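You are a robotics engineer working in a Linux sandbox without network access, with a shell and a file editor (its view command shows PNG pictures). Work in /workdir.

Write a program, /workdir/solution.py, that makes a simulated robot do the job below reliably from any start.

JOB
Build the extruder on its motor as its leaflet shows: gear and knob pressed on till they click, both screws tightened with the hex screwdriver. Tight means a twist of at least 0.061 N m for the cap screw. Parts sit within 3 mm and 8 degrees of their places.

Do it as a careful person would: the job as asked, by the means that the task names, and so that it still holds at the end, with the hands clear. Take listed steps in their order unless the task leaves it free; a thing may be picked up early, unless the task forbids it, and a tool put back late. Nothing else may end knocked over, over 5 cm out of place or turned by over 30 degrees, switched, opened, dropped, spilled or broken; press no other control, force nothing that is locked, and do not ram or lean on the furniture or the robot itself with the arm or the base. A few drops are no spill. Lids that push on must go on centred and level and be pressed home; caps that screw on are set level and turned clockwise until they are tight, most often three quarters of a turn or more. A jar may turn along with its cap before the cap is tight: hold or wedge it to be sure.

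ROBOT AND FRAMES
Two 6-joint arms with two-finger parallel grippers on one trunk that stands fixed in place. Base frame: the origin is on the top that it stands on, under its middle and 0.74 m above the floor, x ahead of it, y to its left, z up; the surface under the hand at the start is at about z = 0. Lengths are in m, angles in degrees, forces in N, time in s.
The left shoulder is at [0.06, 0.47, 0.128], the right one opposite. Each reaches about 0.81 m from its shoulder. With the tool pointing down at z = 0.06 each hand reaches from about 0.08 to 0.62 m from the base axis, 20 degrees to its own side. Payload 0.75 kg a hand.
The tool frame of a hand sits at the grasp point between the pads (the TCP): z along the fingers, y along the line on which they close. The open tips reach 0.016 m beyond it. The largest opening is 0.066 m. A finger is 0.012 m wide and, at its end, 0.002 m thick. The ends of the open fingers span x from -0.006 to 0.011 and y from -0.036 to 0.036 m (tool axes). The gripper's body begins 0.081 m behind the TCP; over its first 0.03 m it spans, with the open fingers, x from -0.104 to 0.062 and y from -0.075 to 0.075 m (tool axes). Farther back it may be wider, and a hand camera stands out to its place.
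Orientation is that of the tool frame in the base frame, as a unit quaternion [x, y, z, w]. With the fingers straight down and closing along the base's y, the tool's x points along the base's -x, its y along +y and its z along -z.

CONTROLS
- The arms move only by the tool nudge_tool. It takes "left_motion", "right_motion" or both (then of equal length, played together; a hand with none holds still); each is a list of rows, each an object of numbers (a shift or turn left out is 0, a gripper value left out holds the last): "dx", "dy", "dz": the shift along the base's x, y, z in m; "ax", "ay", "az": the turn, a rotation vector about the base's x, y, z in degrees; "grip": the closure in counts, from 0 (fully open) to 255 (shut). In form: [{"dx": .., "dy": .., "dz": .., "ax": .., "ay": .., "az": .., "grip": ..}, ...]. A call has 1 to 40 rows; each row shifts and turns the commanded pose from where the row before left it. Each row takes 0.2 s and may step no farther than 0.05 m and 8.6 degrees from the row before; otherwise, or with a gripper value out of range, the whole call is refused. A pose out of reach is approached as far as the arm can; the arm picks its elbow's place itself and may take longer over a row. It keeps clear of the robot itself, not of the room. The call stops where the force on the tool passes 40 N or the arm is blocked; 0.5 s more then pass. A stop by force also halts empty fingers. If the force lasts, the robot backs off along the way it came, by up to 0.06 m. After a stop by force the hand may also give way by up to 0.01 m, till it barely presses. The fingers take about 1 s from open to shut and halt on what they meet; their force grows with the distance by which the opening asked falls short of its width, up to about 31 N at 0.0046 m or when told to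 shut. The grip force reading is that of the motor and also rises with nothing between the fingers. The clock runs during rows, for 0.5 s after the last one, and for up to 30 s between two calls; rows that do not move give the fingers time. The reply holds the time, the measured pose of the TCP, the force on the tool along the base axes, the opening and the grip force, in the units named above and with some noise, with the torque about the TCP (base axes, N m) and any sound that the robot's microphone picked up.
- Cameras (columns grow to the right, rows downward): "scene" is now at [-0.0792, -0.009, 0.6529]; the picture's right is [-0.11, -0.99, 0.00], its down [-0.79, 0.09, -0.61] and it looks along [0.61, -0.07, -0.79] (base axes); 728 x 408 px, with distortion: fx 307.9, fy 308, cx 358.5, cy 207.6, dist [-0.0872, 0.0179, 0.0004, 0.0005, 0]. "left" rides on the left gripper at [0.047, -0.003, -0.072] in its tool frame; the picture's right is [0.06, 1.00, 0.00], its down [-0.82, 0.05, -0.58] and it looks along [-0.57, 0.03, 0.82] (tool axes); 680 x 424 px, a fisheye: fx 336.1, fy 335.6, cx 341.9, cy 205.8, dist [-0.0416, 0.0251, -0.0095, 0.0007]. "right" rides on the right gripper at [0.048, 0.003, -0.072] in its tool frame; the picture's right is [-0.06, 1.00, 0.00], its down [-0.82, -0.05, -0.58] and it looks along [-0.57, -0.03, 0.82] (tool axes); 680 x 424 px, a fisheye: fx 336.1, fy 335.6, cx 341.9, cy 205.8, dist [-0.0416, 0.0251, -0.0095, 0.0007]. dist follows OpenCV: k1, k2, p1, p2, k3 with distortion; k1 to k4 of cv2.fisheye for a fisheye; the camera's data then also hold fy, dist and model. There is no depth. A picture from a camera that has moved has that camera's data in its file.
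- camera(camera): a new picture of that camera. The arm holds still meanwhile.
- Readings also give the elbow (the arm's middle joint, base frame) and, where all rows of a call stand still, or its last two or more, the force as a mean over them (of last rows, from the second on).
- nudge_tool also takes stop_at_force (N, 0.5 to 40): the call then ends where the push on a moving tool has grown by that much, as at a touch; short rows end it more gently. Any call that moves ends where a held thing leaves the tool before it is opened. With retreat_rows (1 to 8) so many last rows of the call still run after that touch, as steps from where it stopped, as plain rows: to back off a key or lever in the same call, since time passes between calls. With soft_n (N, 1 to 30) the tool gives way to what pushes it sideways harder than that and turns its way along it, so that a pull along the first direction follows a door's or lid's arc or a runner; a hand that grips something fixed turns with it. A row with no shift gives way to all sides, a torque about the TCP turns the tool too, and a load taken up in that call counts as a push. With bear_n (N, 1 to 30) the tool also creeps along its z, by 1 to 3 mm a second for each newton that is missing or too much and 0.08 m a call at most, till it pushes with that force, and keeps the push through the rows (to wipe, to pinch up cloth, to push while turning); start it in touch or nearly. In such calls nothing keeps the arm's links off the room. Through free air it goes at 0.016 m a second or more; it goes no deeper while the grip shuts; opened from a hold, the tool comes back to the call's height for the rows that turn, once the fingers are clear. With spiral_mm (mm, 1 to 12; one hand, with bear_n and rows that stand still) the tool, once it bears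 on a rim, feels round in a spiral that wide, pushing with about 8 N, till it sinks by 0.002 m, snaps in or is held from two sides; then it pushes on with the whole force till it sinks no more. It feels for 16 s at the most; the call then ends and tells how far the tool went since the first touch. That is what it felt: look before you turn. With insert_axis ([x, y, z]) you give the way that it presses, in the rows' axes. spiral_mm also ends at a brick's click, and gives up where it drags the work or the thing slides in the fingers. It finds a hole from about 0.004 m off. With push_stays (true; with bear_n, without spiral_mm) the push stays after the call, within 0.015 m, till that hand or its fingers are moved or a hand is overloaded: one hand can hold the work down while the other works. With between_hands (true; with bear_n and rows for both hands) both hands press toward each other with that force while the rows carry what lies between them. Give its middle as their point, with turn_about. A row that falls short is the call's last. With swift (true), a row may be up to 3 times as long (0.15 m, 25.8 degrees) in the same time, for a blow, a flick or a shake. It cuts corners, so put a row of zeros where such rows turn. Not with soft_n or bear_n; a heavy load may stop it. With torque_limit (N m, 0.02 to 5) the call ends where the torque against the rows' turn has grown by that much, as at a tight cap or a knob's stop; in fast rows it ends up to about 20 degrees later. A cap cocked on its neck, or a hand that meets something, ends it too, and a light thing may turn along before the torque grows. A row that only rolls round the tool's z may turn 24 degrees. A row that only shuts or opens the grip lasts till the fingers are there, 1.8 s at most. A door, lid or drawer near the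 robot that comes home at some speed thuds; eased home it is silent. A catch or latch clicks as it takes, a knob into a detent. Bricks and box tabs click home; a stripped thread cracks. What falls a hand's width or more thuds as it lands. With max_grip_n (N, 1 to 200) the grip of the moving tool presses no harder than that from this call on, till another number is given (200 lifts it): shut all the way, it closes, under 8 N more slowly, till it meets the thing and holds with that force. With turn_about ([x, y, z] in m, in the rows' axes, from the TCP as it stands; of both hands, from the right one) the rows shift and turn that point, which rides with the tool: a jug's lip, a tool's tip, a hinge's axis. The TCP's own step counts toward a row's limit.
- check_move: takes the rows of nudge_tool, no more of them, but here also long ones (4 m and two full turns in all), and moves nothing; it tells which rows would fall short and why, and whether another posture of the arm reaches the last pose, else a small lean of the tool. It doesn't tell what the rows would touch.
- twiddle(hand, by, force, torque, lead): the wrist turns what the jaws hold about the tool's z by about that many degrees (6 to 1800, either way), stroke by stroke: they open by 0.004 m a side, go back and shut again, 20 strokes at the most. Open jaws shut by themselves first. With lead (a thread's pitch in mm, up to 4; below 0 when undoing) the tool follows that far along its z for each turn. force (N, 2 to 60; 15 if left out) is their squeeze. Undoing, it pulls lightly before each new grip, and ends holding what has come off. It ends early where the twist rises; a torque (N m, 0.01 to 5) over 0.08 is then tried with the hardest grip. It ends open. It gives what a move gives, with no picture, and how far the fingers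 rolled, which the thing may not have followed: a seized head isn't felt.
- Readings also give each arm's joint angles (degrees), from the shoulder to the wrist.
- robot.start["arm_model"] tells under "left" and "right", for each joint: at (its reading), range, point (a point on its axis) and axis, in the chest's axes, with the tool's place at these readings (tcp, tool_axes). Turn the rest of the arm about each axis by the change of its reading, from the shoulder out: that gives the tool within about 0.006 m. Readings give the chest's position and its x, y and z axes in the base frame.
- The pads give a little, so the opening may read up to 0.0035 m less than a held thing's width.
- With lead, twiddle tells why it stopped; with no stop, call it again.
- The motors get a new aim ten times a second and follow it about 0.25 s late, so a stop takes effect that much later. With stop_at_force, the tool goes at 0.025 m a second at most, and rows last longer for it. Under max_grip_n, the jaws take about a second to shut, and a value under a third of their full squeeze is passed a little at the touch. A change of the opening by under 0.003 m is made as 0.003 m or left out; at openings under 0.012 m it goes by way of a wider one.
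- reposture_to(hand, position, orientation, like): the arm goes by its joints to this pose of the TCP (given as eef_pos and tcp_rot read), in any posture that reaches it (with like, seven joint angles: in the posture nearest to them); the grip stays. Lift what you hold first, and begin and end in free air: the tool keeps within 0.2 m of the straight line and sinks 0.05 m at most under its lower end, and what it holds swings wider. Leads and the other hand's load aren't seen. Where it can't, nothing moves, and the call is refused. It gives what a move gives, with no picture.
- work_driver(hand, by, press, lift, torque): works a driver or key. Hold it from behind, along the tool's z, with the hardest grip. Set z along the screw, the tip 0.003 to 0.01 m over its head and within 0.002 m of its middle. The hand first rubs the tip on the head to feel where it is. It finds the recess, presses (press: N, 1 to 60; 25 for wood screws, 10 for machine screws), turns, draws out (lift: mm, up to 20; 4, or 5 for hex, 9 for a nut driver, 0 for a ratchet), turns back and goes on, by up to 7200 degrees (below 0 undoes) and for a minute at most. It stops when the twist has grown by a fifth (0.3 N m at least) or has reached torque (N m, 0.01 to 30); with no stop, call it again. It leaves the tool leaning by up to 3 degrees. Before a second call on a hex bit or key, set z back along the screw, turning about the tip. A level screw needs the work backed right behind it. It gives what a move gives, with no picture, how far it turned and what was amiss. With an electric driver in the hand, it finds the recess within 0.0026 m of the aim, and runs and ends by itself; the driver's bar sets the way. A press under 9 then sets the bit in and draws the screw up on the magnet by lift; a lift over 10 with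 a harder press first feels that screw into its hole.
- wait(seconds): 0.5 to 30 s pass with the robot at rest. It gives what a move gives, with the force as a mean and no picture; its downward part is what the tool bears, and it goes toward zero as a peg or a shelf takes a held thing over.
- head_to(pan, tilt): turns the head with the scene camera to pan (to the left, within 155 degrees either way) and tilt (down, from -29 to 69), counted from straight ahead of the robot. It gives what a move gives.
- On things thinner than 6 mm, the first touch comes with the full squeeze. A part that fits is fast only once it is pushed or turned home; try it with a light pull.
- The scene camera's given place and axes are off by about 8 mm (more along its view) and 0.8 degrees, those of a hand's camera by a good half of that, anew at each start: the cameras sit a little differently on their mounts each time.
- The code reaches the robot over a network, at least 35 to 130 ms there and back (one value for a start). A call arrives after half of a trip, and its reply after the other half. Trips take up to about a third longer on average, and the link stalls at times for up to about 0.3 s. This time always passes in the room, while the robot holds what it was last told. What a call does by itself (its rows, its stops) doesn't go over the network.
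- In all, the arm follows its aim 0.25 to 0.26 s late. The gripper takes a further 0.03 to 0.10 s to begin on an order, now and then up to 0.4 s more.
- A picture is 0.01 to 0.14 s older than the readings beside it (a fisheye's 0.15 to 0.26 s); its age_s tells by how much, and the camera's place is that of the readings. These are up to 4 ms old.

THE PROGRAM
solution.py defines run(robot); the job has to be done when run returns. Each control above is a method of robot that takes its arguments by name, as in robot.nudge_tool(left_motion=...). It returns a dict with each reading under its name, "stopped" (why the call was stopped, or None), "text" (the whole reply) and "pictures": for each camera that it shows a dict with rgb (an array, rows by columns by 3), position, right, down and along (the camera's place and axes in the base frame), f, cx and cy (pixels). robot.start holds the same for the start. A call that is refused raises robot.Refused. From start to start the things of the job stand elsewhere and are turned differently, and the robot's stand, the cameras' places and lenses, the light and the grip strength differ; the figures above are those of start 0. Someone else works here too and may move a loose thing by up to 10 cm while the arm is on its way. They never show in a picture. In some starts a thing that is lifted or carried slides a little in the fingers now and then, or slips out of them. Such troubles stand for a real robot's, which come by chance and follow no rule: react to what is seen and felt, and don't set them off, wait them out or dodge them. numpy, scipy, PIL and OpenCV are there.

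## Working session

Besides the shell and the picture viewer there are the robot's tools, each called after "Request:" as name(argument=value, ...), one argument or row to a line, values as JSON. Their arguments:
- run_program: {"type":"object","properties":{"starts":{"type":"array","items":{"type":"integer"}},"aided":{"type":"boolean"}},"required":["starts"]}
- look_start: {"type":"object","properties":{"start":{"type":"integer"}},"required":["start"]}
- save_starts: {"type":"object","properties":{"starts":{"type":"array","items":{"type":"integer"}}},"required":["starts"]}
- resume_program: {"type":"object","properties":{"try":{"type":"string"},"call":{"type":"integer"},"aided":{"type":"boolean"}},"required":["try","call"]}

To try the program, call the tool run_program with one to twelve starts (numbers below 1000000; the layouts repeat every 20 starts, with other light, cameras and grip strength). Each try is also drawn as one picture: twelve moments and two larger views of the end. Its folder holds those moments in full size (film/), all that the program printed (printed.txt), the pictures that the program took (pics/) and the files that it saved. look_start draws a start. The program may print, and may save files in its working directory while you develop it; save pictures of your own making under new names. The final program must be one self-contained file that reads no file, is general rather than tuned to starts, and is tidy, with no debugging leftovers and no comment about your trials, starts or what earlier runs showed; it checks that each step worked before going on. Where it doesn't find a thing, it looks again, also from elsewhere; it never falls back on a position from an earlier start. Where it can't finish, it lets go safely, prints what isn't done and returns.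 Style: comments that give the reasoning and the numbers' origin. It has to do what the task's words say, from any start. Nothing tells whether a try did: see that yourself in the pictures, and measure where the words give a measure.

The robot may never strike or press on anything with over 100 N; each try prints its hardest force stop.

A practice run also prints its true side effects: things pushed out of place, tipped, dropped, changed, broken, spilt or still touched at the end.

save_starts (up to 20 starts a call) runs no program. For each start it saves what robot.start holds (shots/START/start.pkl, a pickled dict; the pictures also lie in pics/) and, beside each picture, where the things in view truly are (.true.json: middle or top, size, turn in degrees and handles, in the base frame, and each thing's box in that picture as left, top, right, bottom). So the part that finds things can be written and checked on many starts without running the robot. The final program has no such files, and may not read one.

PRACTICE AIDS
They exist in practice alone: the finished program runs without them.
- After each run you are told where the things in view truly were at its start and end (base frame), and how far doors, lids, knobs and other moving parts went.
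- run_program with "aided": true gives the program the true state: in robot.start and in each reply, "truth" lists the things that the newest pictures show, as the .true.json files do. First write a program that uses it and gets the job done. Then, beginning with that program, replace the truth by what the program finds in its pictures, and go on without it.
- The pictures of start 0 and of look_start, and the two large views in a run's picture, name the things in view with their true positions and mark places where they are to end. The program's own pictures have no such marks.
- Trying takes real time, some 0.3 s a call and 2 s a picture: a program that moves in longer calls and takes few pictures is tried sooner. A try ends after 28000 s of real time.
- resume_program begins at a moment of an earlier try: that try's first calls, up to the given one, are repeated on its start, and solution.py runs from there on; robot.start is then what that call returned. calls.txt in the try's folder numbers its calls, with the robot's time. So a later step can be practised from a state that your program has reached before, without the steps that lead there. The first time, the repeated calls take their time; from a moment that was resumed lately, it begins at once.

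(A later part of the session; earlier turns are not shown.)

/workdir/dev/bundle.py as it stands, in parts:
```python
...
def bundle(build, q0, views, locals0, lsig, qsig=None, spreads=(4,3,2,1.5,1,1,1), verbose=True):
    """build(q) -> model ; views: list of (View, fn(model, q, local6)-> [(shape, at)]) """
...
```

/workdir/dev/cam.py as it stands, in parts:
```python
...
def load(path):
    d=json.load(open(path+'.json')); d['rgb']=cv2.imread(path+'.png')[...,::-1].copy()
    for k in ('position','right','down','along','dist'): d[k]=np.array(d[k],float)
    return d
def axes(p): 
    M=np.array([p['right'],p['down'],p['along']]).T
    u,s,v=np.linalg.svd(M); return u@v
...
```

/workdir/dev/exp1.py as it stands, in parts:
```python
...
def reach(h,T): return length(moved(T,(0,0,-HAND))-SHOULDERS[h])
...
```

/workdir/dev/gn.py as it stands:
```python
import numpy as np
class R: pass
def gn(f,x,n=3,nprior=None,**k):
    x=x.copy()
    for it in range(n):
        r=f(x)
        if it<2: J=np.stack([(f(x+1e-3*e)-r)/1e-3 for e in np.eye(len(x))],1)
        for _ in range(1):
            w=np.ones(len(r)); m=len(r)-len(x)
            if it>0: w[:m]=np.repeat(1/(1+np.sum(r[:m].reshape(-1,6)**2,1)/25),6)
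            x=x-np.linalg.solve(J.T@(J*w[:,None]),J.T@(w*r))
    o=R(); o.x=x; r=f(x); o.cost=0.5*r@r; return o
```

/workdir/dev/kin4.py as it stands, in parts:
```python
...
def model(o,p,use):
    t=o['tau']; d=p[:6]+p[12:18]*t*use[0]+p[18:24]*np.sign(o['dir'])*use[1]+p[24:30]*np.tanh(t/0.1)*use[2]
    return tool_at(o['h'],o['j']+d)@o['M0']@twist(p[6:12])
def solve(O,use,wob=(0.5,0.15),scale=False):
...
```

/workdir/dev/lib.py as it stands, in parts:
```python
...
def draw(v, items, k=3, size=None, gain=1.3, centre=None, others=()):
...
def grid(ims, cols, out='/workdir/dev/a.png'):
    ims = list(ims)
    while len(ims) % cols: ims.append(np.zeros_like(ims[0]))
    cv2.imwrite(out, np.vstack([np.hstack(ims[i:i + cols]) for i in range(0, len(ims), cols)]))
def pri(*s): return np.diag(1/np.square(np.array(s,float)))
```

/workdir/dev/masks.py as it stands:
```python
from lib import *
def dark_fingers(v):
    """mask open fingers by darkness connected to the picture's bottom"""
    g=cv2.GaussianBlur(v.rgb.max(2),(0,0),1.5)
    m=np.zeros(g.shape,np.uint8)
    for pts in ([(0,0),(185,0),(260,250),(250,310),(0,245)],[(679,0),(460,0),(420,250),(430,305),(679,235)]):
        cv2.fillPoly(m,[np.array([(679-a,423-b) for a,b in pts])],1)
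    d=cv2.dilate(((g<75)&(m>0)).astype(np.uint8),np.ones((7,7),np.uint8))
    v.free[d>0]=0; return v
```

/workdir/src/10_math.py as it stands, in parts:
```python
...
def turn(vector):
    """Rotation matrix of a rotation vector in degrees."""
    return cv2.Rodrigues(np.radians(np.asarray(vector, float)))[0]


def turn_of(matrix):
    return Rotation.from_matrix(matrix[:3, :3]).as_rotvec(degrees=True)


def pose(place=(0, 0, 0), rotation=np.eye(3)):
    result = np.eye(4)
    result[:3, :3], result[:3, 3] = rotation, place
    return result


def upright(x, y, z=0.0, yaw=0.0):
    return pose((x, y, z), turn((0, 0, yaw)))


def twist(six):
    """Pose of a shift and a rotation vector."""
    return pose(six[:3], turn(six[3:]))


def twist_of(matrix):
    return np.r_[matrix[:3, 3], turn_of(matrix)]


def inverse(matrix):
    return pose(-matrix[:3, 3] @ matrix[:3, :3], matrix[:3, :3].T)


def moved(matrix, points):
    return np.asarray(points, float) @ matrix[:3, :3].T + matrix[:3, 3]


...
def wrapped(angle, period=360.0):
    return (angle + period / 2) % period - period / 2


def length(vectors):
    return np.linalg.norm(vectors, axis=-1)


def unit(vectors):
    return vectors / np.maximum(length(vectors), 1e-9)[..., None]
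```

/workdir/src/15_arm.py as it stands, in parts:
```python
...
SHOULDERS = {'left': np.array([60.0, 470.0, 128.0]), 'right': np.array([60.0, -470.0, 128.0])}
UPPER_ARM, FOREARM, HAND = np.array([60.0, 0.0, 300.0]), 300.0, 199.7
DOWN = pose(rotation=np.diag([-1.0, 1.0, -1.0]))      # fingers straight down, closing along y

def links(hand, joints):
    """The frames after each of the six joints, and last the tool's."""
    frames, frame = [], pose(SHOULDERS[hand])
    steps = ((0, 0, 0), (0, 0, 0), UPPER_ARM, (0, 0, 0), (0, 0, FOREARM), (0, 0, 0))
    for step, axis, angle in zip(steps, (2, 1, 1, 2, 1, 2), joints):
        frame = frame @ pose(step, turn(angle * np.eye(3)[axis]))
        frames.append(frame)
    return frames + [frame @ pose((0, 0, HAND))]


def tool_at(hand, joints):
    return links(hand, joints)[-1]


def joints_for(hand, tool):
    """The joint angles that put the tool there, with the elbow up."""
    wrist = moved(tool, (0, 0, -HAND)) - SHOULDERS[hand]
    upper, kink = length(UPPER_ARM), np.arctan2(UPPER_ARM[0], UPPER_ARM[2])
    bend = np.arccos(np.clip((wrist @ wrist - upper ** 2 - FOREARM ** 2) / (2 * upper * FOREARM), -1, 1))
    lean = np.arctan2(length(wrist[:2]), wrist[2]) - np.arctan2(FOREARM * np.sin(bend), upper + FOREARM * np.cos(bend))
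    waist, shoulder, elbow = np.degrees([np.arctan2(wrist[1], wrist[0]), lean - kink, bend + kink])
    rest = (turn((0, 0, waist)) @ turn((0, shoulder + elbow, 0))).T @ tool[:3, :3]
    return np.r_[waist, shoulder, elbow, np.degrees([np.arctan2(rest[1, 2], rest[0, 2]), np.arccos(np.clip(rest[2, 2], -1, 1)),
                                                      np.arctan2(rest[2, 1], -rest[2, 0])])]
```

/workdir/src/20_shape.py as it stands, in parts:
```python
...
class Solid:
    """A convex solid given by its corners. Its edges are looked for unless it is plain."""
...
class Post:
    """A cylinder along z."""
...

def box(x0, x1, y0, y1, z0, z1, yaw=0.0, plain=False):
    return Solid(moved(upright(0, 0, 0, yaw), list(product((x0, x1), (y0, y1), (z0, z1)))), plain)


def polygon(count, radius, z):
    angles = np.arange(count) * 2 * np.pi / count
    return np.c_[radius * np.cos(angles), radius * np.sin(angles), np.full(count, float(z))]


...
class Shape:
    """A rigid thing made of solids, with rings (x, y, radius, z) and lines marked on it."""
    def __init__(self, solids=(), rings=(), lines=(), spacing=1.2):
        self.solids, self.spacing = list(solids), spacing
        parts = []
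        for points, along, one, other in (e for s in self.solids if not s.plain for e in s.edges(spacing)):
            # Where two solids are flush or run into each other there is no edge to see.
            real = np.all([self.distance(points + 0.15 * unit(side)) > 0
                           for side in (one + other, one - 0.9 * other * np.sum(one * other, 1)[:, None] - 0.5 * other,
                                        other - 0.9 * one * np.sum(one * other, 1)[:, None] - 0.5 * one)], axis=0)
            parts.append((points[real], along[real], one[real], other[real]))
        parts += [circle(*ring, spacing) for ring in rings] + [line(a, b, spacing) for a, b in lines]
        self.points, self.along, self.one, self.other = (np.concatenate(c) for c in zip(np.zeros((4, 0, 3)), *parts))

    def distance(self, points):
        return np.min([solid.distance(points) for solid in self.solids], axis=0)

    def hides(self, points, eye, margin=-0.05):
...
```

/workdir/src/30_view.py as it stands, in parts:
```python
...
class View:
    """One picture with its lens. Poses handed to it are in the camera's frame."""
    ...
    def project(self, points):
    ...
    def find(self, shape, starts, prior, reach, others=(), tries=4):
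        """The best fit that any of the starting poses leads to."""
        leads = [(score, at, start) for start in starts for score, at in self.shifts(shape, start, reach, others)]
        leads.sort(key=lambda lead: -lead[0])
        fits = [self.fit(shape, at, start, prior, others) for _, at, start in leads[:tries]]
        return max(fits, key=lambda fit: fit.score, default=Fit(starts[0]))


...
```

View /workdir/dev/a.png

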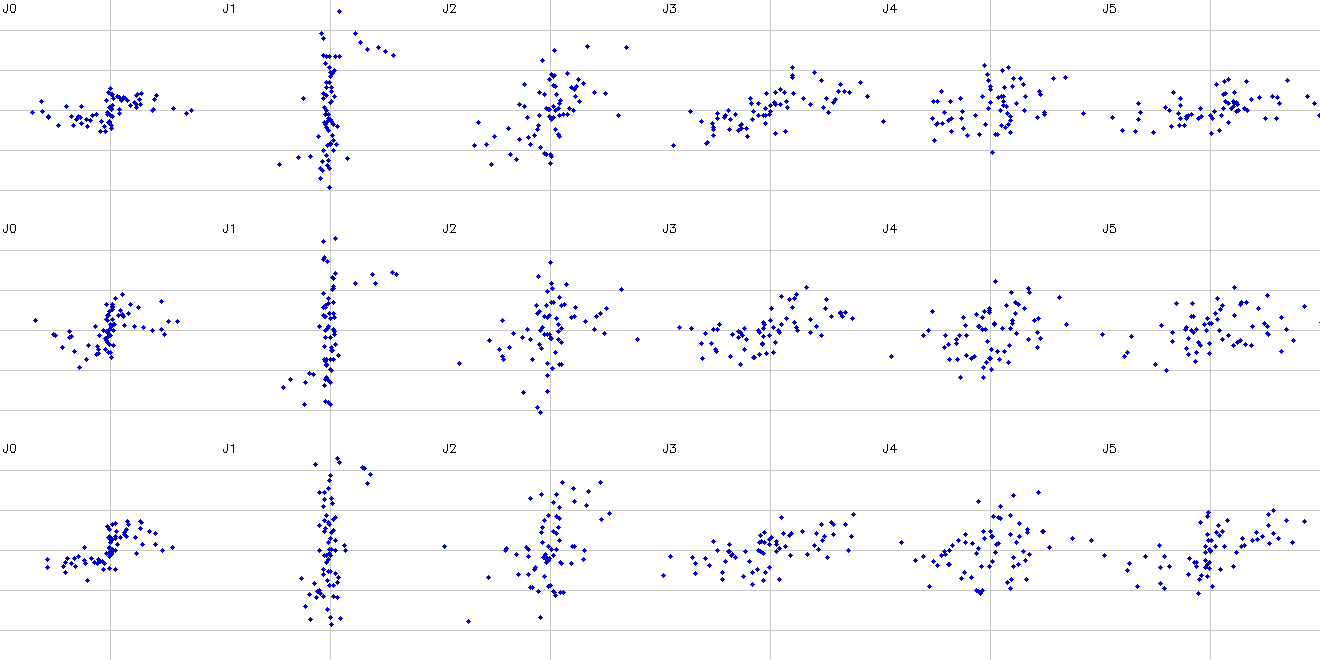

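```bash
cd /workdir/dev; cat > hold.py <<'E'
from kin7 import *
D=pickle.load(open('kin7.pkl','rb')); out=[]
for run in ('007_start2','007_start4','007_start6'):
    x,P,M,c=solve(D[run],(1,0,0))
    st,log=pickle.load(open(f'../runs/{run}/log.pkl','rb'))
    pics=[r['pictures']['right'] for n,kw,r in log if n=='camera' and kw['camera']=='right']
    sc=[t for t in st['truth'] if t['name']=='hex screwdriver'][0]; print(M[:3,3],sc,[t['centre'] for t in st['truth'] if 'cap' in t['name']])
    for o in D[run+'r']:
        if o['h']=='right' and o['k']<=20: out.append((run,pics[o['k']-1],model(o,P['right'],(1,0,0)),M,sc))
pickle.dump(out,open('hold.pkl','wb'))
ims=[]
for run,p,C,M,sc in out[:6]:
    v=View(p); c=v.project(moved(inverse(C)@M,(52,-215,45)))
    ims.append(draw(v,[],k=1,size=400,centre=np.clip(c,200,[480,224]),gain=1.8))
grid(ims,3)
E
python3 hold.py
```

```text
[337.79 -29.17  -0.  ] {'name': 'hex screwdriver', 'centre': [0.393, -0.281, 0.076], 'size': [0.028, 0.024, 0.143], 'yaw': -90.0, 'tilt': 2, 'foot_top_z': [0.003, 0.148]} [[0.395, -0.2, 0.022], [0.395, -0.234, 0.022]]
[293.24 -30.98   0.  ] {'name': 'hex screwdriver', 'centre': [0.343, -0.281, 0.076], 'size': [0.028, 0.024, 0.143], 'yaw': -90.0, 'tilt': 2, 'foot_top_z': [0.003, 0.148]} [[0.345, -0.2, 0.022], [0.345, -0.234, 0.022]]
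[297.11  21.62   0.  ] {'name': 'hex screwdriver', 'centre': [0.343, -0.231, 0.076], 'size': [0.028, 0.024, 0.143], 'yaw': -90.0, 'tilt': 2, 'foot_top_z': [0.003, 0.148]} [[0.345, -0.15, 0.022], [0.345, -0.184, 0.022]]
```

View /workdir/dev/a.png

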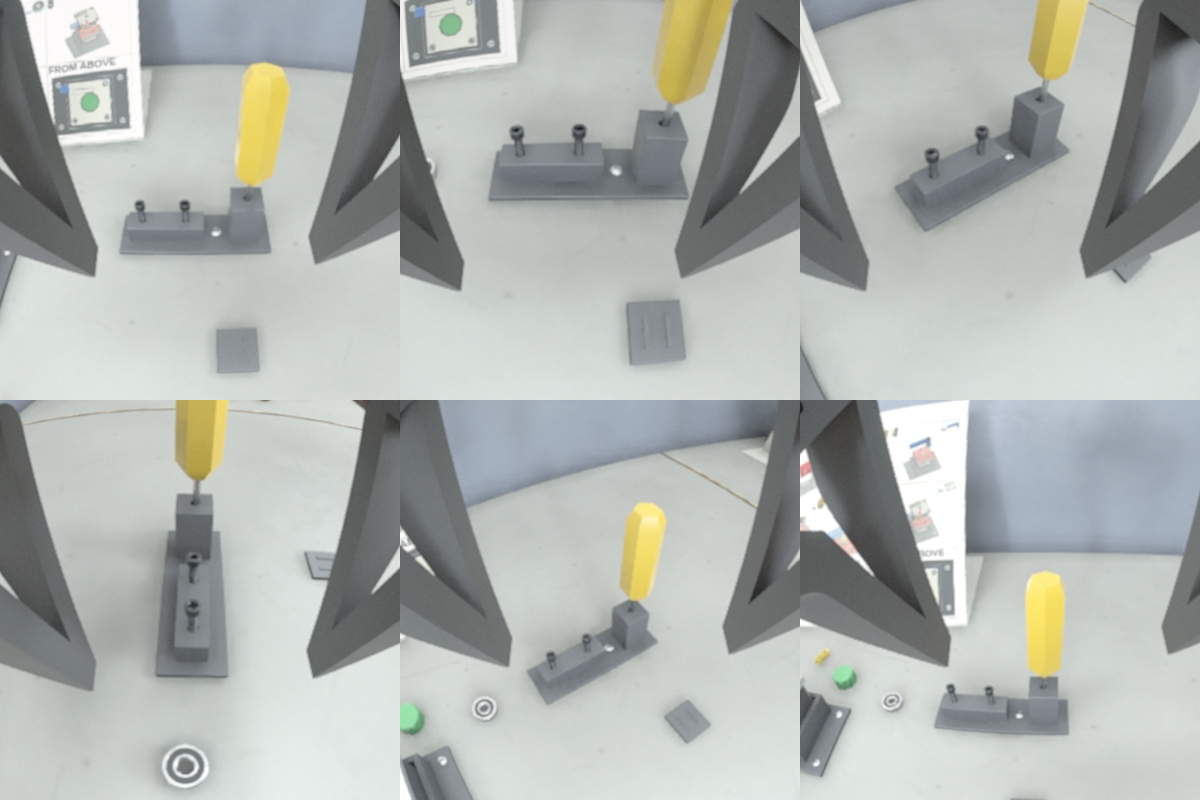

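```bash
cd /workdir/dev; cat > hold2.py <<'E'
from bundle import *
from masks import *
out=pickle.load(open('hold.pkl','rb'))
def build(q):
    H=Shape([box(-q['bw'],q['bw'],q['b0'],q['b1'],0,q['bz']),box(-q['sw'],q['sw'],q['s0'],q['s1'],q['bz'],q['sz']),box(-q['dw'],q['dw'],-q['dl'],q['dl'],q['bz'],q['dz'])],
            rings=[(0,q['ry'],q['rr'],q['bz']+1.2),(0,0,q['hr'],q['dz'])],spacing=1.5)
    S=Shape([Post(0,0,q['r1'],0,q['hz']-4.2),Post(0,0,q['r2'],q['hz']-4.2,q['hz'])],spacing=.8)
    return H,S
q0=dict(bw=19.4,b0=-21,b1=100,bz=3.36,sw=8.7,s0=34,s1=94,sz=19,dw=11.5,dl=11.5,dz=40.5,ry=24,rr=3.6,hr=2.7,y1=47,y2=81,r1=2.1,r2=3.85,hz=35)
def items(at): return lambda m,q,l:[(m[0],at@twist(l))]+[(m[1],at@twist(l)@pose((0,q[k],4))) for k in('y1','y2')]
views=[]
for run,p,C,M,sc in out[:12]:
    v=dark_fingers(View(p)); at=inverse(C)@M@pose((52,-251,0)); views.append((v,at))
q=q0
for it in range(2):
    m=build(q); fits=[v.find(m[0],[at],pri(4,4,1,.3,.3,.7),14) for v,at in views]; print([round(f.score,2) for f in fits])
    V=[(v,items(f.at)) for (v,at),f in zip(views,fits)]
    q,L=bundle(build,q,V,[np.zeros(6)]*len(V),(2,2,1,.3,.3,.5),dict(r2=0.01),spreads=(4,3,2,1.5,1,1) if it==0 else (2,1.5,1,1))
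m=build(q); ims=[draw(v,fn(m,q,l),k=2,size=220,gain=1.8) for (v,fn),l in list(zip(V,L))[1:4]]
HA=[f.at@twist(l) for f,l in zip(fits,L)]
for (v,at),h in zip(views,HA): print(twist_of(inverse(at)@h))
def buildd(q):
    return Shape([Solid(np.r_[polygon(6,q['r0'],q['z0']),polygon(6,q['R'],q['z1']),polygon(6,q['R'],q['z2']),polygon(6,q['r3'],q['z3'])]),Post(0,0,q['rs'],0,q['z0'])],spacing=2)
qd=dict(r0=7,z0=50,R=14,z1=60,z2=138,r3=10,z3=145,rs=2)
for it in range(2):
    md=buildd(qd); V2=[]
    for (v,_),h in zip(views,HA):
        f=v.find(md,[h@pose((0,0,3.4))@twist(np.array([0,0,0,a,b,y])) for y in (0,30) for a,b in((0,0),(1.5,-1.5),(-1.5,-1.5),(1.5,1.5),(-1.5,1.5))],pri(.7,.7,.3,2,2,5),3,[(m[0],h)],tries=10)
        print(round(f.score,2),twist_of(inverse(h)@f.at)) if it else 0; V2.append((v,(lambda at:lambda mm,q,l:[(mm,at@twist(l))])(f.at)))
    qd,L2=bundle(buildd,qd,V2,[np.zeros(6)]*len(V2),(.7,.7,.3,1,1,5),spreads=(3,2,1.5,1,1))
md=buildd(qd); ims+=[draw(v,fn(md,qd,l),k=2,size=220,gain=1.2) for (v,fn),l in [list(zip(V2,L2))[i] for i in(0,4,5)]]
grid(ims,3)
E
time python3 hold2.py
```

```text
[0.45, 0.46, 0.42, 0.68, 0.53, 0.51, 0.59, 0.54, 0.56, 0.7, 0.61, 0.6]
bw=19.79(0.04) b0=-21.68(0.11) b1=99.29(0.15) bz=2.88(0.09) sw=9.04(0.04) s0=31.82(0.11) s1=91.29(0.15) sz=18.87(0.09) dw=11.73(0.04) dl=11.75(0.05) dz=42.93(0.11) ry=21.92(0.17) rr=3.85(0.11) hr=2.70(0.09) y1=45.67(0.08) y2=79.48(0.12) r1=2.67(0.04) r2=3.85(0.01) hz=34.06(0.10)
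[(0.25, 0.66), (0.23, 0.7), (0.24, 0.67), (0.26, 0.68), (0.25, 0.69), (0.26, 0.71), (0.22, 0.76), (0.22, 0.78), (0.21, 0.78), (0.28, 0.74), (0.2, 0.79), (0.21, 0.76)]
[0.57, 0.65, 0.62, 0.72, 0.65, 0.68, 0.74, 0.75, 0.78, 0.75, 0.77, 0.74]
bw=19.82(0.04) b0=-21.71(0.11) b1=99.38(0.15) bz=2.91(0.09) sw=9.06(0.04) s0=31.83(0.11) s1=91.37(0.15) sz=18.88(0.09) dw=11.74(0.05) dl=11.76(0.04) dz=43.02(0.11) ry=21.86(0.17) rr=3.91(0.11) hr=2.73(0.09) y1=45.69(0.08) y2=79.55(0.12) r1=2.69(0.04) r2=3.84(0.01) hz=34.07(0.10)
[(0.25, 0.62), (0.23, 0.7), (0.23, 0.66), (0.26, 0.68), (0.25, 0.69), (0.26, 0.71), (0.22, 0.76), (0.22, 0.78), (0.21, 0.78), (0.28, 0.74), (0.2, 0.79), (0.21, 0.76)]
[1.03 0.98 1.09 0.03 0.02 0.03]
[ 1.76  0.8   0.9  -0.01 -0.11 -0.21]
[ 2.03  1.32  0.15  0.2   0.03 -0.14]
[ 2.97  0.49 -0.74  0.18 -0.18  0.04]
[ 1.82  2.57  0.99  0.1  -0.23  0.05]
[-0.01 -0.18  1.76 -0.16 -0.16  0.13]
[ 0.02  0.76  1.11  0.03 -0.16 -0.07]
[-0.    1.18  1.56  0.11 -0.19 -0.16]
[ 1.2   1.59  1.02  0.06 -0.16 -0.08]
[ 1.21  1.54  1.27 -0.02 -0.11  0.04]
[ 0.11  1.71  1.3   0.02 -0.16 -0.14]
[-1.11  0.61  0.72 -0.03 -0.09 -0.01]
r0=7.74(0.73) z0=50.23(0.69) R=13.83(0.05) z1=59.92(1.05) z2=136.22(0.64) r3=9.85(0.16) z3=144.05(0.42) rs=1.66(0.12)
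[(0.36, 0.21), (0.22, 0.32), (0.24, 0.42), (0.23, 0.38), (0.24, 0.45), (0.31, 0.35), (0.24, 0.43), (0.2, 0.37), (0.24, 0.4), (0.26, 0.36), (0.24, 0.48), (0.3, 0.32)]
0.4 [ 0.04  0.07  3.26  0.9  -2.16 -0.93]
0.43 [-0.07 -0.06  3.4   1.1  -1.2   0.43]
0.49 [0.19 0.07 3.37 3.35 0.49 1.57]
0.5 [-0.09  0.03  3.4   0.93 -1.4  -0.25]
0.5 [-0.12 -0.04  3.3   0.77 -1.66 -0.17]
0.46 [ 0.02 -0.1   3.32  0.93 -1.92  0.01]
0.52 [-0.18 -0.    3.14  0.84 -2.3  -0.2 ]
0.52 [-0.08  0.    3.4   0.96 -1.5   0.05]
0.48 [ 0.33  0.1   3.38  2.34 -0.32  2.93]
0.48 [ 0.08 -0.14  3.41  0.17 -1.49 -0.2 ]
0.53 [ 0.04  0.07  3.31  0.47 -2.03  0.09]
0.48 [-0.08  0.09  3.23  1.06 -2.27  0.5 ]
r0=8.21(0.57) z0=50.83(0.58) R=13.74(0.05) z1=59.92(0.99) z2=135.68(0.56) r3=9.93(0.13) z3=143.74(0.38) rs=1.59(0.12)
[(0.24, 0.33), (0.18, 0.32), (0.24, 0.41), (0.24, 0.37), (0.21, 0.45), (0.26, 0.37), (0.18, 0.43), (0.19, 0.35), (0.27, 0.39), (0.25, 0.37), (0.22, 0.47), (0.24, 0.39)]
real	0m23.618s
user	0m38.251s
sys	0m0.192s
```

View /workdir/dev/a.png

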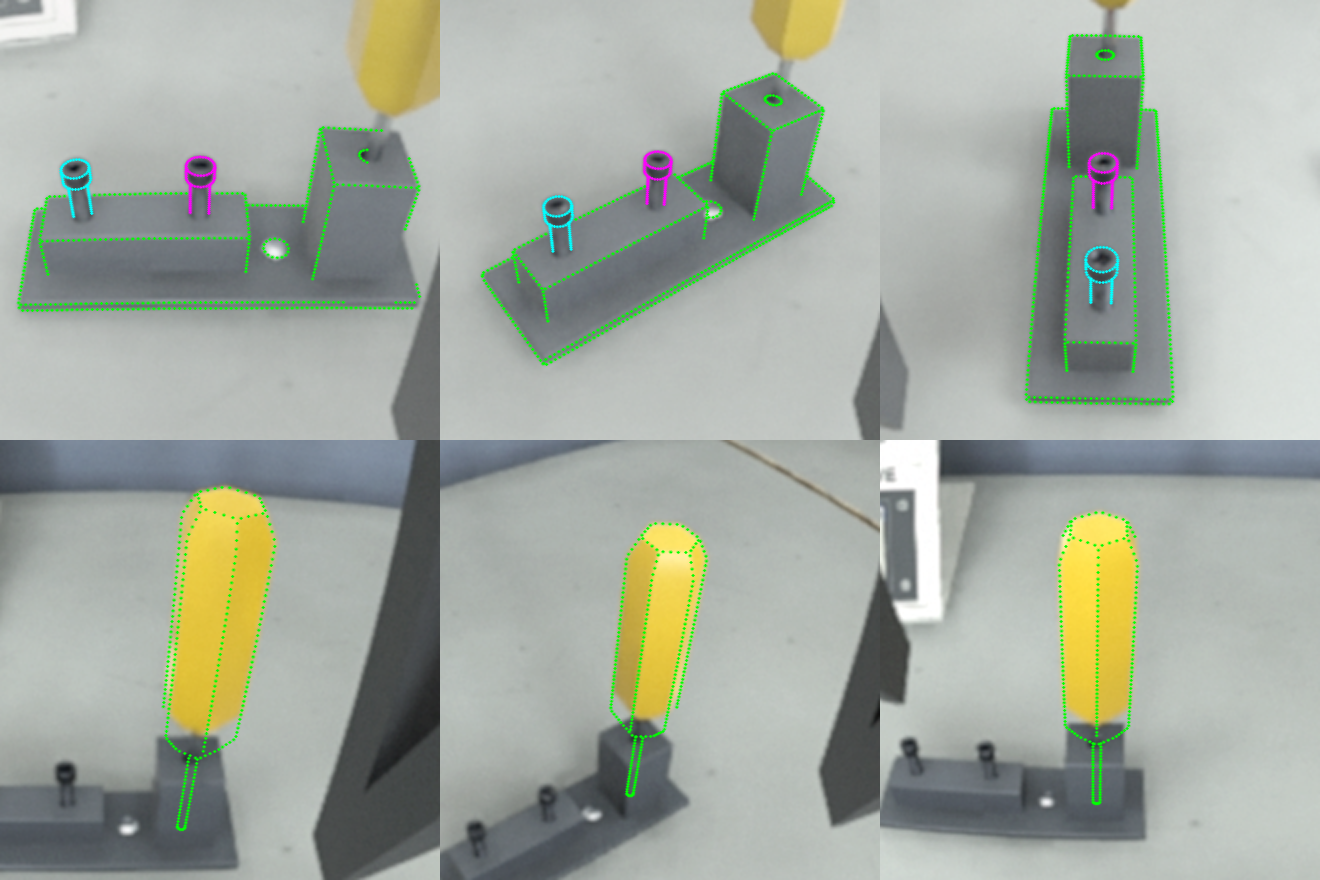

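```bash
cd /workdir/dev; sed -i "s/qd=dict(r0=7,z0=50,R=14,z1=60/qd=dict(r0=7,z0=62,R=14,z1=73/; s/^q0=dict(bw.*/q0=dict(bw=19.8,b0=-21.7,b1=99.4,bz=2.9,sw=9.06,s0=31.8,s1=91.4,sz=18.9,dw=11.75,dl=11.75,dz=43,ry=21.9,rr=3.9,hr=2.7,y1=45.7,y2=79.5,r1=2.1,r2=3.85,hz=35)/; s/spreads=(4,3,2,1.5,1,1) if it==0 else (2,1.5,1,1)/spreads=(1,1,1)/; s/print(twist_of(inverse(at)@h))/pass/; s/print(round(f.score,2),twist_of(inverse(h)@f.at)) if it else 0; //" hold2.py; sed -i "s/ims=\[draw(v,fn(m,q,l),k=2,size=220,gain=1.8) for (v,fn),l in list(zip(V,L))\[1:4\]\]/ims=[draw(v,fn(m,q,l)[1:2],k=8,size=55,gain=1.8) for (v,fn),l in list(zip(V,L))[7:10]]/" hold2.py; python3 hold2.py | grep =
```

```text
bw=19.83(0.04) b0=-21.73(0.11) b1=99.47(0.15) bz=2.92(0.09) sw=9.07(0.04) s0=31.86(0.11) s1=91.46(0.15) sz=18.91(0.09) dw=11.75(0.05) dl=11.77(0.04) dz=43.07(0.11) ry=21.85(0.17) rr=3.93(0.11) hr=2.73(0.09) y1=45.74(0.08) y2=79.63(0.12) r1=2.66(0.04) r2=3.85(0.01) hz=34.14(0.10)
bw=19.85(0.04) b0=-21.75(0.11) b1=99.56(0.15) bz=2.93(0.09) sw=9.08(0.04) s0=31.88(0.11) s1=91.53(0.15) sz=18.92(0.09) dw=11.76(0.05) dl=11.78(0.04) dz=43.11(0.11) ry=21.86(0.17) rr=3.93(0.11) hr=2.73(0.09) y1=45.77(0.08) y2=79.69(0.12) r1=2.69(0.04) r2=3.84(0.01) hz=34.15(0.10)
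r0=6.85(0.30) z0=61.78(0.41) R=13.66(0.05) z1=71.73(0.34) z2=136.76(0.52) r3=9.83(0.13) z3=144.66(0.32) rs=1.92(0.07)
r0=6.82(0.31) z0=61.61(0.41) R=13.67(0.05) z1=71.52(0.34) z2=136.49(0.53) r3=9.85(0.13) z3=144.43(0.32) rs=1.88(0.07)
```

View /workdir/dev/a.png

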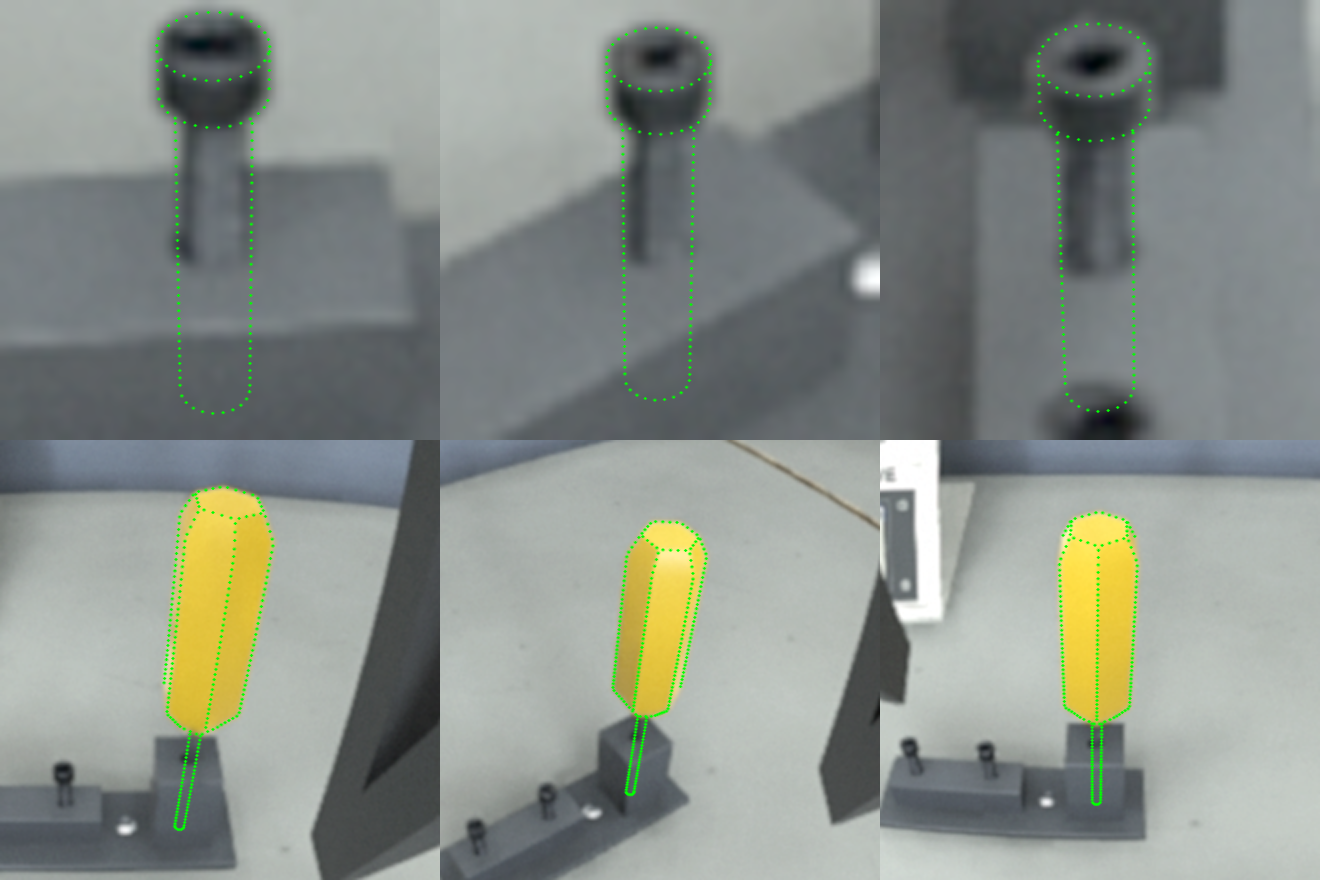

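```bash
cd /workdir; python3 - <<'E'
import re
s=open('src/15_arm.py').read()
a=s.index('    return np.r_[waist, shoulder, elbow, np.degrees')
s=s[:a]+'''    roll, pitch, spin = np.degrees([np.arctan2(rest[1, 2], rest[0, 2]), np.arccos(np.clip(rest[2, 2], -1, 1)),
                                    np.arctan2(rest[2, 1], -rest[2, 0])])
    if abs(roll) > 90:
        roll, pitch, spin = wrapped(roll + 180), -pitch, wrapped(spin + 180)
    return np.array([waist, shoulder, elbow, roll, pitch, spin])


def stretch(hand, tool):
    """How far the wrist is from the shoulder."""
    return length(moved(tool, (0, 0, -HAND)) - SHOULDERS[hand])


def drawn_in(hand, tool, limit):
    """The pose, leant about its origin towards the shoulder as far as it takes to keep that stretch."""
    back, home = -tool[:3, 2], SHOULDERS[hand] - tool[:3, 3]
    allowed = np.arccos(np.clip((HAND ** 2 + home @ home - limit ** 2) / (2 * HAND * length(home)), -1, 1))
    excess = max(0.0, np.degrees(np.arccos(back @ unit(home)) - allowed))
    return pose(tool[:3, 3], turn(excess * unit(np.cross(back, home))) @ tool[:3, :3])


def strain(hand, tool):
    """How awkward a pose is for the arm: about 1 when it is plainly so, infinite out of reach."""
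    joints = joints_for(hand, tool)
    if stretch(hand, tool) > STRETCH or np.any(joints < LOWEST) or np.any(joints > HIGHEST):
        return np.inf
    return (max(0.0, stretch(hand, tool) - 550) / 40) ** 2 + (joints[5] / 170) ** 4 + (joints[3] / 60) ** 2
'''
s=s.replace("DOWN = pose(","""STRETCH = 594.0      # of 606 with the elbow straight, where the arm can no longer be steered
LOWEST, HIGHEST = np.array([[-170, -100, 5, -85, -98, -165], [170, 67, 170, 85, 121, 165]])      # short of the stops
DOWN = pose(""")
open('src/15_arm.py','w').write(s)

s=open('src/20_shape.py').read()
s=s.replace('''def box(x0''','''class Roller(Post):
    """A cylinder along x: a post with its x and z swapped."""

    def __init__(self, radius, low, high):
        super().__init__(0, 0, radius, low, high)
        self.corners = self.corners[:, ::-1]

    def distance(self, points):
        return super().distance(points[..., ::-1])

    def hides(self, points, way, margin):
        return super().hides(points[:, ::-1], way[:, ::-1], margin)

    def edges(self, spacing):
        return [[column[:, ::-1] for column in edge] for edge in super().edges(spacing)]

    def sides(self, eye, spacing):
        return [[column[:, ::-1] for column in edge] for edge in super().sides(eye[::-1], spacing)]


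def box(x0''')
s=s.replace('''np.zeros((4, 0, 3)), *parts))
''','''np.zeros((4, 0, 3)), *parts))
        self.corners = np.concatenate([self.points[::20]] + [solid.corners for solid in self.solids])
        self.middle = (self.corners.min(0) + self.corners.max(0)) / 2
        self.radius = length(self.corners - self.middle).max()
''')
open('src/20_shape.py','w').write(s)

s=open('src/10_math.py').read()
s=s.replace('''def moved(''','''def carried(matrix):
    """Takes a small shift and turn (six numbers) from a pose's own axes into its parent's."""
    rotation = matrix[:3, :3]
    return np.block([[rotation, np.radians(np.cross(matrix[:3, 3], rotation.T).T)], [np.zeros((3, 3)), rotation]])


def between(start, end, share):
    swing = turn_of(end[:3, :3] @ start[:3, :3].T)
    return pose(start[:3, 3] + share * (end[:3, 3] - start[:3, 3]), turn(share * swing) @ start[:3, :3])


def raised(matrix, height):
    return pose((0, 0, height)) @ matrix


def moved(''')
open('src/10_math.py','w').write(s)
E
cat > src/40_parts.py <<'E'


# ---------------------------------------------------------------------------------------------
# The kit and the hand, as measured in close pictures. Each part's frame is turned like the
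# motor's when the part is in its place, with its origin in its underside.
# ---------------------------------------------------------------------------------------------

HOLE = 23.52                      # the motor's pin and tapped holes lie this far from its shaft in x and y
PLATE = 59.16                     # heights over the table: the motor's top,
FLOOR = PLATE + 5.46              # the floor of the body on it,
WALL = PLATE + 21.56              # the top of the body's wall,
LID = WALL + 4.2                  # the top of the cover,
SHAFT, PIN = 96.72, 87.21         # the ends of the shaft and the pin

MOTOR = Shape([box(-41.93, 41.93, -54.92, 54.92, 0, 3.36), box(-34.5, 34.5, -34.5, 34.5, 3, 28, plain=True),
               box(-27.7, 27.7, -27.7, 27.7, 28, 52.47, plain=True), box(-28.62, 28.62, -28.62, 28.62, 52.47, PLATE),
               Post(0, 0, 3.87, PLATE, SHAFT), Post(HOLE, -HOLE, 2.85, PLATE, PIN)],
              rings=[(-HOLE, side * HOLE, 2.16, PLATE) for side in (1, -1)]
              + [(i * 30.14, j * 45.17, 3.8, 4.93) for i, j in product((1, -1), repeat=2)])
BODY = Shape([box(-29.4, 29.4, -29.4, 29.4, 0, 5.46), box(-29.4, -17.11, -29.4, 29.4, 5.46, 21.56),
              box(-17.11, -7.33, 13.6, 28.55, 5.46, 17.1), box(-3.9, 13.0, 14.3, 15.7, 5.46, 8.6, plain=True),
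              box(-3.9, 13.0, 28.0, 29.4, 5.46, 8.6, plain=True)],
             rings=[(-HOLE, HOLE, 2.83, 21.56), (-HOLE, -HOLE, 2.83, 21.56), (HOLE, -HOLE, 3.52, 5.46), (0, 0, 4.57, 5.46)])
BUSH = Shape([Post(0, 0, 5.6, 0, 16.1)], rings=[(0, 0, 3.6, 16.1)], spacing=0.7)
LEVER = Shape([box(-5.85, 5.85, 6.9, 66, 0, 12.6), box(-29.16, -6.9, -6.56, 5.05, 0, 5.5, -7.63),
               Post(0, 0, 8.81, 0, 12.6), Post(-23.42, 3.02, 3.6, 5.5, 13.2)], rings=[(0, 0, 6.52, 12.6)], spacing=1.0)
SPRING = Shape([Roller(5.6, -11.55, 11.55)], spacing=0.7)
GEAR = Shape([Post(0, 0, 8.8, 0, 14)], rings=[(0, 0, 4.6, 14)], spacing=0.7)
BEARING = Shape([Post(0, 0, 11.2, 0, 7)], rings=[(0, 0, 9.4, 7), (0, 0, 6.0, 7), (0, 0, 4.3, 7)], spacing=0.9)
COVER = Shape([box(-29.4, 29.4, -29.4, 29.4, 0, 4.2, plain=True), box(14.06, 19.79, -5.88, 23.81, 4.2, 14)],
              rings=[(-HOLE, HOLE, 2.8, 4.2), (-HOLE, -HOLE, 2.8, 4.2), (HOLE, -HOLE, 3.37, 4.2), (0, 0, 4.73, 4.2)],
              lines=[moved(upright(0, 0, 4.2, yaw), [(29.4, -29.4, 0), (29.4, 29.4, 0)]) for yaw in (0, 90, 180, 270)])
SCREW = Shape([Post(0, 0, 2.1, 0, 30.8), Post(0, 0, 3.85, 30.8, 35)], spacing=0.6)
KNOB = Shape([Post(0, 0, 13.8, 0, 14)], spacing=0.9)
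DRIVER = Shape([Solid(np.r_[polygon(6, 6.8, 61.6), polygon(6, 13.7, 71.5), polygon(6, 13.7, 136.5), polygon(6, 9.85, 144.4)]),
                Post(0, 0, 1.9, 0, 61.6)], spacing=1.5)
HOLDER = Shape([box(-19.8, 19.8, -21.7, 99.5, 0, 2.9), box(-9.07, 9.07, 31.9, 91.5, 2.9, 18.9),
                box(-11.75, 11.75, -11.75, 11.75, 2.9, 43.1)], rings=[(0, 21.9, 3.9, 4.1), (0, 0, 2.73, 43.1)], spacing=1.5)
SOCKETS = (79.7, 45.8)            # where the screws stand along the holder, from the driver's hole
# An A3 sheet that leans back, with the middle of its foot as origin and its back towards +x.
LEAFLET = Shape([Solid([(x, y, z) for x, z in ((0, 0), (134, 265), (193, 0)) for y in (-210, 210)], plain=True)],
                lines=[((0, -210, 0), (0, 210, 0)), ((134, -210, 265), (134, 210, 265)),
                       ((0, -210, 0), (134, -210, 265)), ((0, 210, 0), (134, 210, 265))], spacing=6)

# The hand is described from the middle of the fingertips' ends, which lies here in the tool's frame.
TIPS = pose((4.2, 0, 13.8))
# A finger's inner face has a far edge, an end, and beside that a near outer edge; y counts outwards.
FAR, FAR_END, NEAR_END, OUTER_END, OUTER = np.array([(-24.5, 5.37, -53.8), (-4.89, -0.16, -0.2), (4.88, -0.02, 0.19),
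                                                     (4.88, 1.48, 0.19), (11.82, 16.24, -33.8)])


def surface(corners, counts):
    """A grid over the faces of a six-sided solid, whose corners come in the order of itertools.product."""
    shares = np.array([s for s in product(*(np.linspace(0, 1, n) for n in counts)) if 0 in s or 1 in s])
    return np.prod(np.where(np.array(list(product((0, 1), repeat=3))), shares[:, None], 1 - shares[:, None]), 2) @ corners


def taper(end, root, counts):
    """The surface between two level rectangles, each given as x0, x1, y0, y1, z."""
    return surface(np.array([(x, y, part[4]) for part in (end, root) for x in part[:2] for y in part[2:4]]), counts)


FINGER_POINTS = np.r_[taper((-5.5, 5.5, 0, 1.8, 0), (-22.7, 14.3, 5, 22, -49), (17, 8, 4)),
                      taper((-22.7, 14.3, 5, 22, -49), (-30, 22, 6, 25, -95), (6, 6, 3))]
PALM_POINTS = np.r_[taper((-36, 28, -75, 75, -95), (-36, 28, -75, 75, -145), (4, 6, 12)),
                    taper((-108, 58, -28, 28, -95), (-108, 58, -28, 28, -145), (4, 13, 5)),
                    taper((28, 58, -20, 20, -79), (28, 58, -20, 20, -95), (2, 4, 4)),
                    taper((-40, 32, -36, 36, -145), (-40, 32, -36, 36, -250), (6, 4, 4))]


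def both_sides(points, width):
    """Points of one finger, put on both at this opening."""
    out = np.asarray(points, float) + (0, width / 2, 0)
    return np.array([out, out * (1, -1, 1)])


def hand_points(width):
    return np.concatenate([*both_sides(FINGER_POINTS, width), PALM_POINTS])


def finger_edges(width):
    return Shape(lines=both_sides([(FAR, FAR_END), (FAR_END, NEAR_END), (OUTER_END, OUTER)], width).reshape(-1, 2, 3))
E
cat > src/45_world.py <<'E'


# ---------------------------------------------------------------------------------------------
# What is known of where things are: a tree of frames under one Kalman filter. Every picture of
# a thing corrects the thing, the camera's mount and the arm's joint readings together.
# ---------------------------------------------------------------------------------------------

class Frame:
    """An uncertain pose in a parent frame, or on the table if the parent is None."""

    def __init__(self, world, parent, local, spreads):
        self.world, self.slot = world, slice(len(world.cov), len(world.cov) + len(spreads))
        world.cov = np.pad(world.cov, (0, len(spreads)))
        world.frames.append(self)
        self.put(parent, local, spreads)

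    def put(self, parent, local, spreads):
        """Forgets what was known, and starts from this pose with these standard deviations."""
        self.parent, self.local = parent, local
        self.fade(0.0, spreads)

    def fade(self, kept, spreads):
        self.world.cov[self.slot] *= kept
        self.world.cov[:, self.slot] *= kept
        self.loosen(np.sqrt(1 - kept ** 2) * np.array(spreads))

    def loosen(self, spreads):
        self.world.cov[self.slot, self.slot] += np.diag(np.square(spreads))

    @property
    def at(self):
        return self.parent.at @ self.local if self.parent else self.local

    def slopes(self, into):
        """How the frame moves, in the given axes, with each of the filter's unknowns."""
        slopes = self.parent.slopes(into) if self.parent else np.zeros((6, len(self.world.cov)))
        slopes[:, self.slot] = carried(into @ self.at)
        return slopes

    def correct(self, change):
        self.local = self.local @ twist(change)


class Chain(Frame):
    """An arm up to its tool. Its unknowns are how far each joint truly stands from its reading,
    and how much more the shoulder gives when the arm reaches out."""

    def __init__(self, world, hand):
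        super().__init__(world, None, np.zeros(7), (1.0, 0.7, 0.7, 2.0, 2.0, 2.5, 0.2))
        self.hand, self.joints = hand, np.zeros(6)

    def errors(self, joints):
        return self.local[:6] + np.eye(6)[1] * self.local[6] * np.sin(np.radians(joints[1]))

    @property
    def at(self):
        return tool_at(self.hand, self.joints + self.errors(self.joints))

    def slopes(self, into):
        frames = links(self.hand, self.joints + self.errors(self.joints))
        columns = [carried(into @ frame)[:, 3 + axis] for frame, axis in zip(frames, AXES)]
        slopes = np.zeros((6, len(self.world.cov)))
        slopes[:, self.slot] = np.transpose(columns + [columns[1] * np.sin(np.radians(self.joints[1]))])
        return slopes

    def correct(self, change):
        self.local = self.local + change


class World:
    def __init__(self):
        self.frames, self.cov = [], np.zeros((0, 0))

    @staticmethod
    def slopes(frame, other):
        into = inverse(frame.at)
        return frame.slopes(into) - other.slopes(into)

    def doubt(self, frame, other):
        """The covariance of a frame's pose as seen from another, in its own axes."""
        slopes = self.slopes(frame, other)
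        return slopes @ self.cov @ slopes.T

    def learn(self, frame, camera, fit):
        """Takes in a fit. However many edge points it has, shape and lens are only so exact:
        0.1 mm and 0.15 degrees, and 0.3 % of the distance."""
        floor = np.diag(np.square([0.1] * 3 + [0.15] * 3))
        floor[:3, :3] += np.outer(*[0.003 * inverse(fit.at)[:3, 3]] * 2)
        soften = np.linalg.inv(np.eye(6) + fit.information @ floor)
        information, pull, done = soften @ fit.information, soften @ fit.pull, np.zeros(len(self.cov))
        for _ in range(3):
            slopes = self.slopes(frame, camera)
            off = twist_of(inverse(camera.at @ fit.at) @ frame.at) - slopes @ done
            gain = self.cov @ slopes.T @ np.linalg.inv(np.eye(6) + information @ slopes @ self.cov @ slopes.T)
            change = gain @ (pull - information @ off) - done
            for each in self.frames:
                each.correct(change[each.slot])
            done += change
        self.cov -= gain @ information @ slopes @ self.cov
        self.cov = (self.cov + self.cov.T) / 2
E
python3 - <<'E'
s=open('/workdir/src/15_arm.py').read()
s=s.replace("zip(steps, (2, 1, 1, 2, 1, 2), joints)","zip(steps, AXES, joints)").replace("STRETCH = 594.0","AXES = (2, 1, 1, 2, 1, 2)      # waist, shoulder, elbow, forearm roll, wrist pitch, tool roll\nSTRETCH = 594.0")
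open('/workdir/src/15_arm.py','w').write(s)
E
cd dev; python3 -c "
from lib import *
print(len(hand_points(10)))
T=twist(np.array([10,20,30,40,50,60.])); d=np.array([.01,.02,.03,.01,-.02,.015])
print(twist_of(T@twist(d)@inverse(T))*100, carried(T)@d*100)
t=upright(400,100,200)@DOWN; print(stretch('right',t),stretch('right',drawn_in('right',t,590)))
"
```

```text
1426
[ 1.5   2.86  2.03  2.41  0.11 -1.2 ] [ 1.5   2.86  2.03  2.41  0.11 -1.2 ]
717.1616902763282 590.0
```

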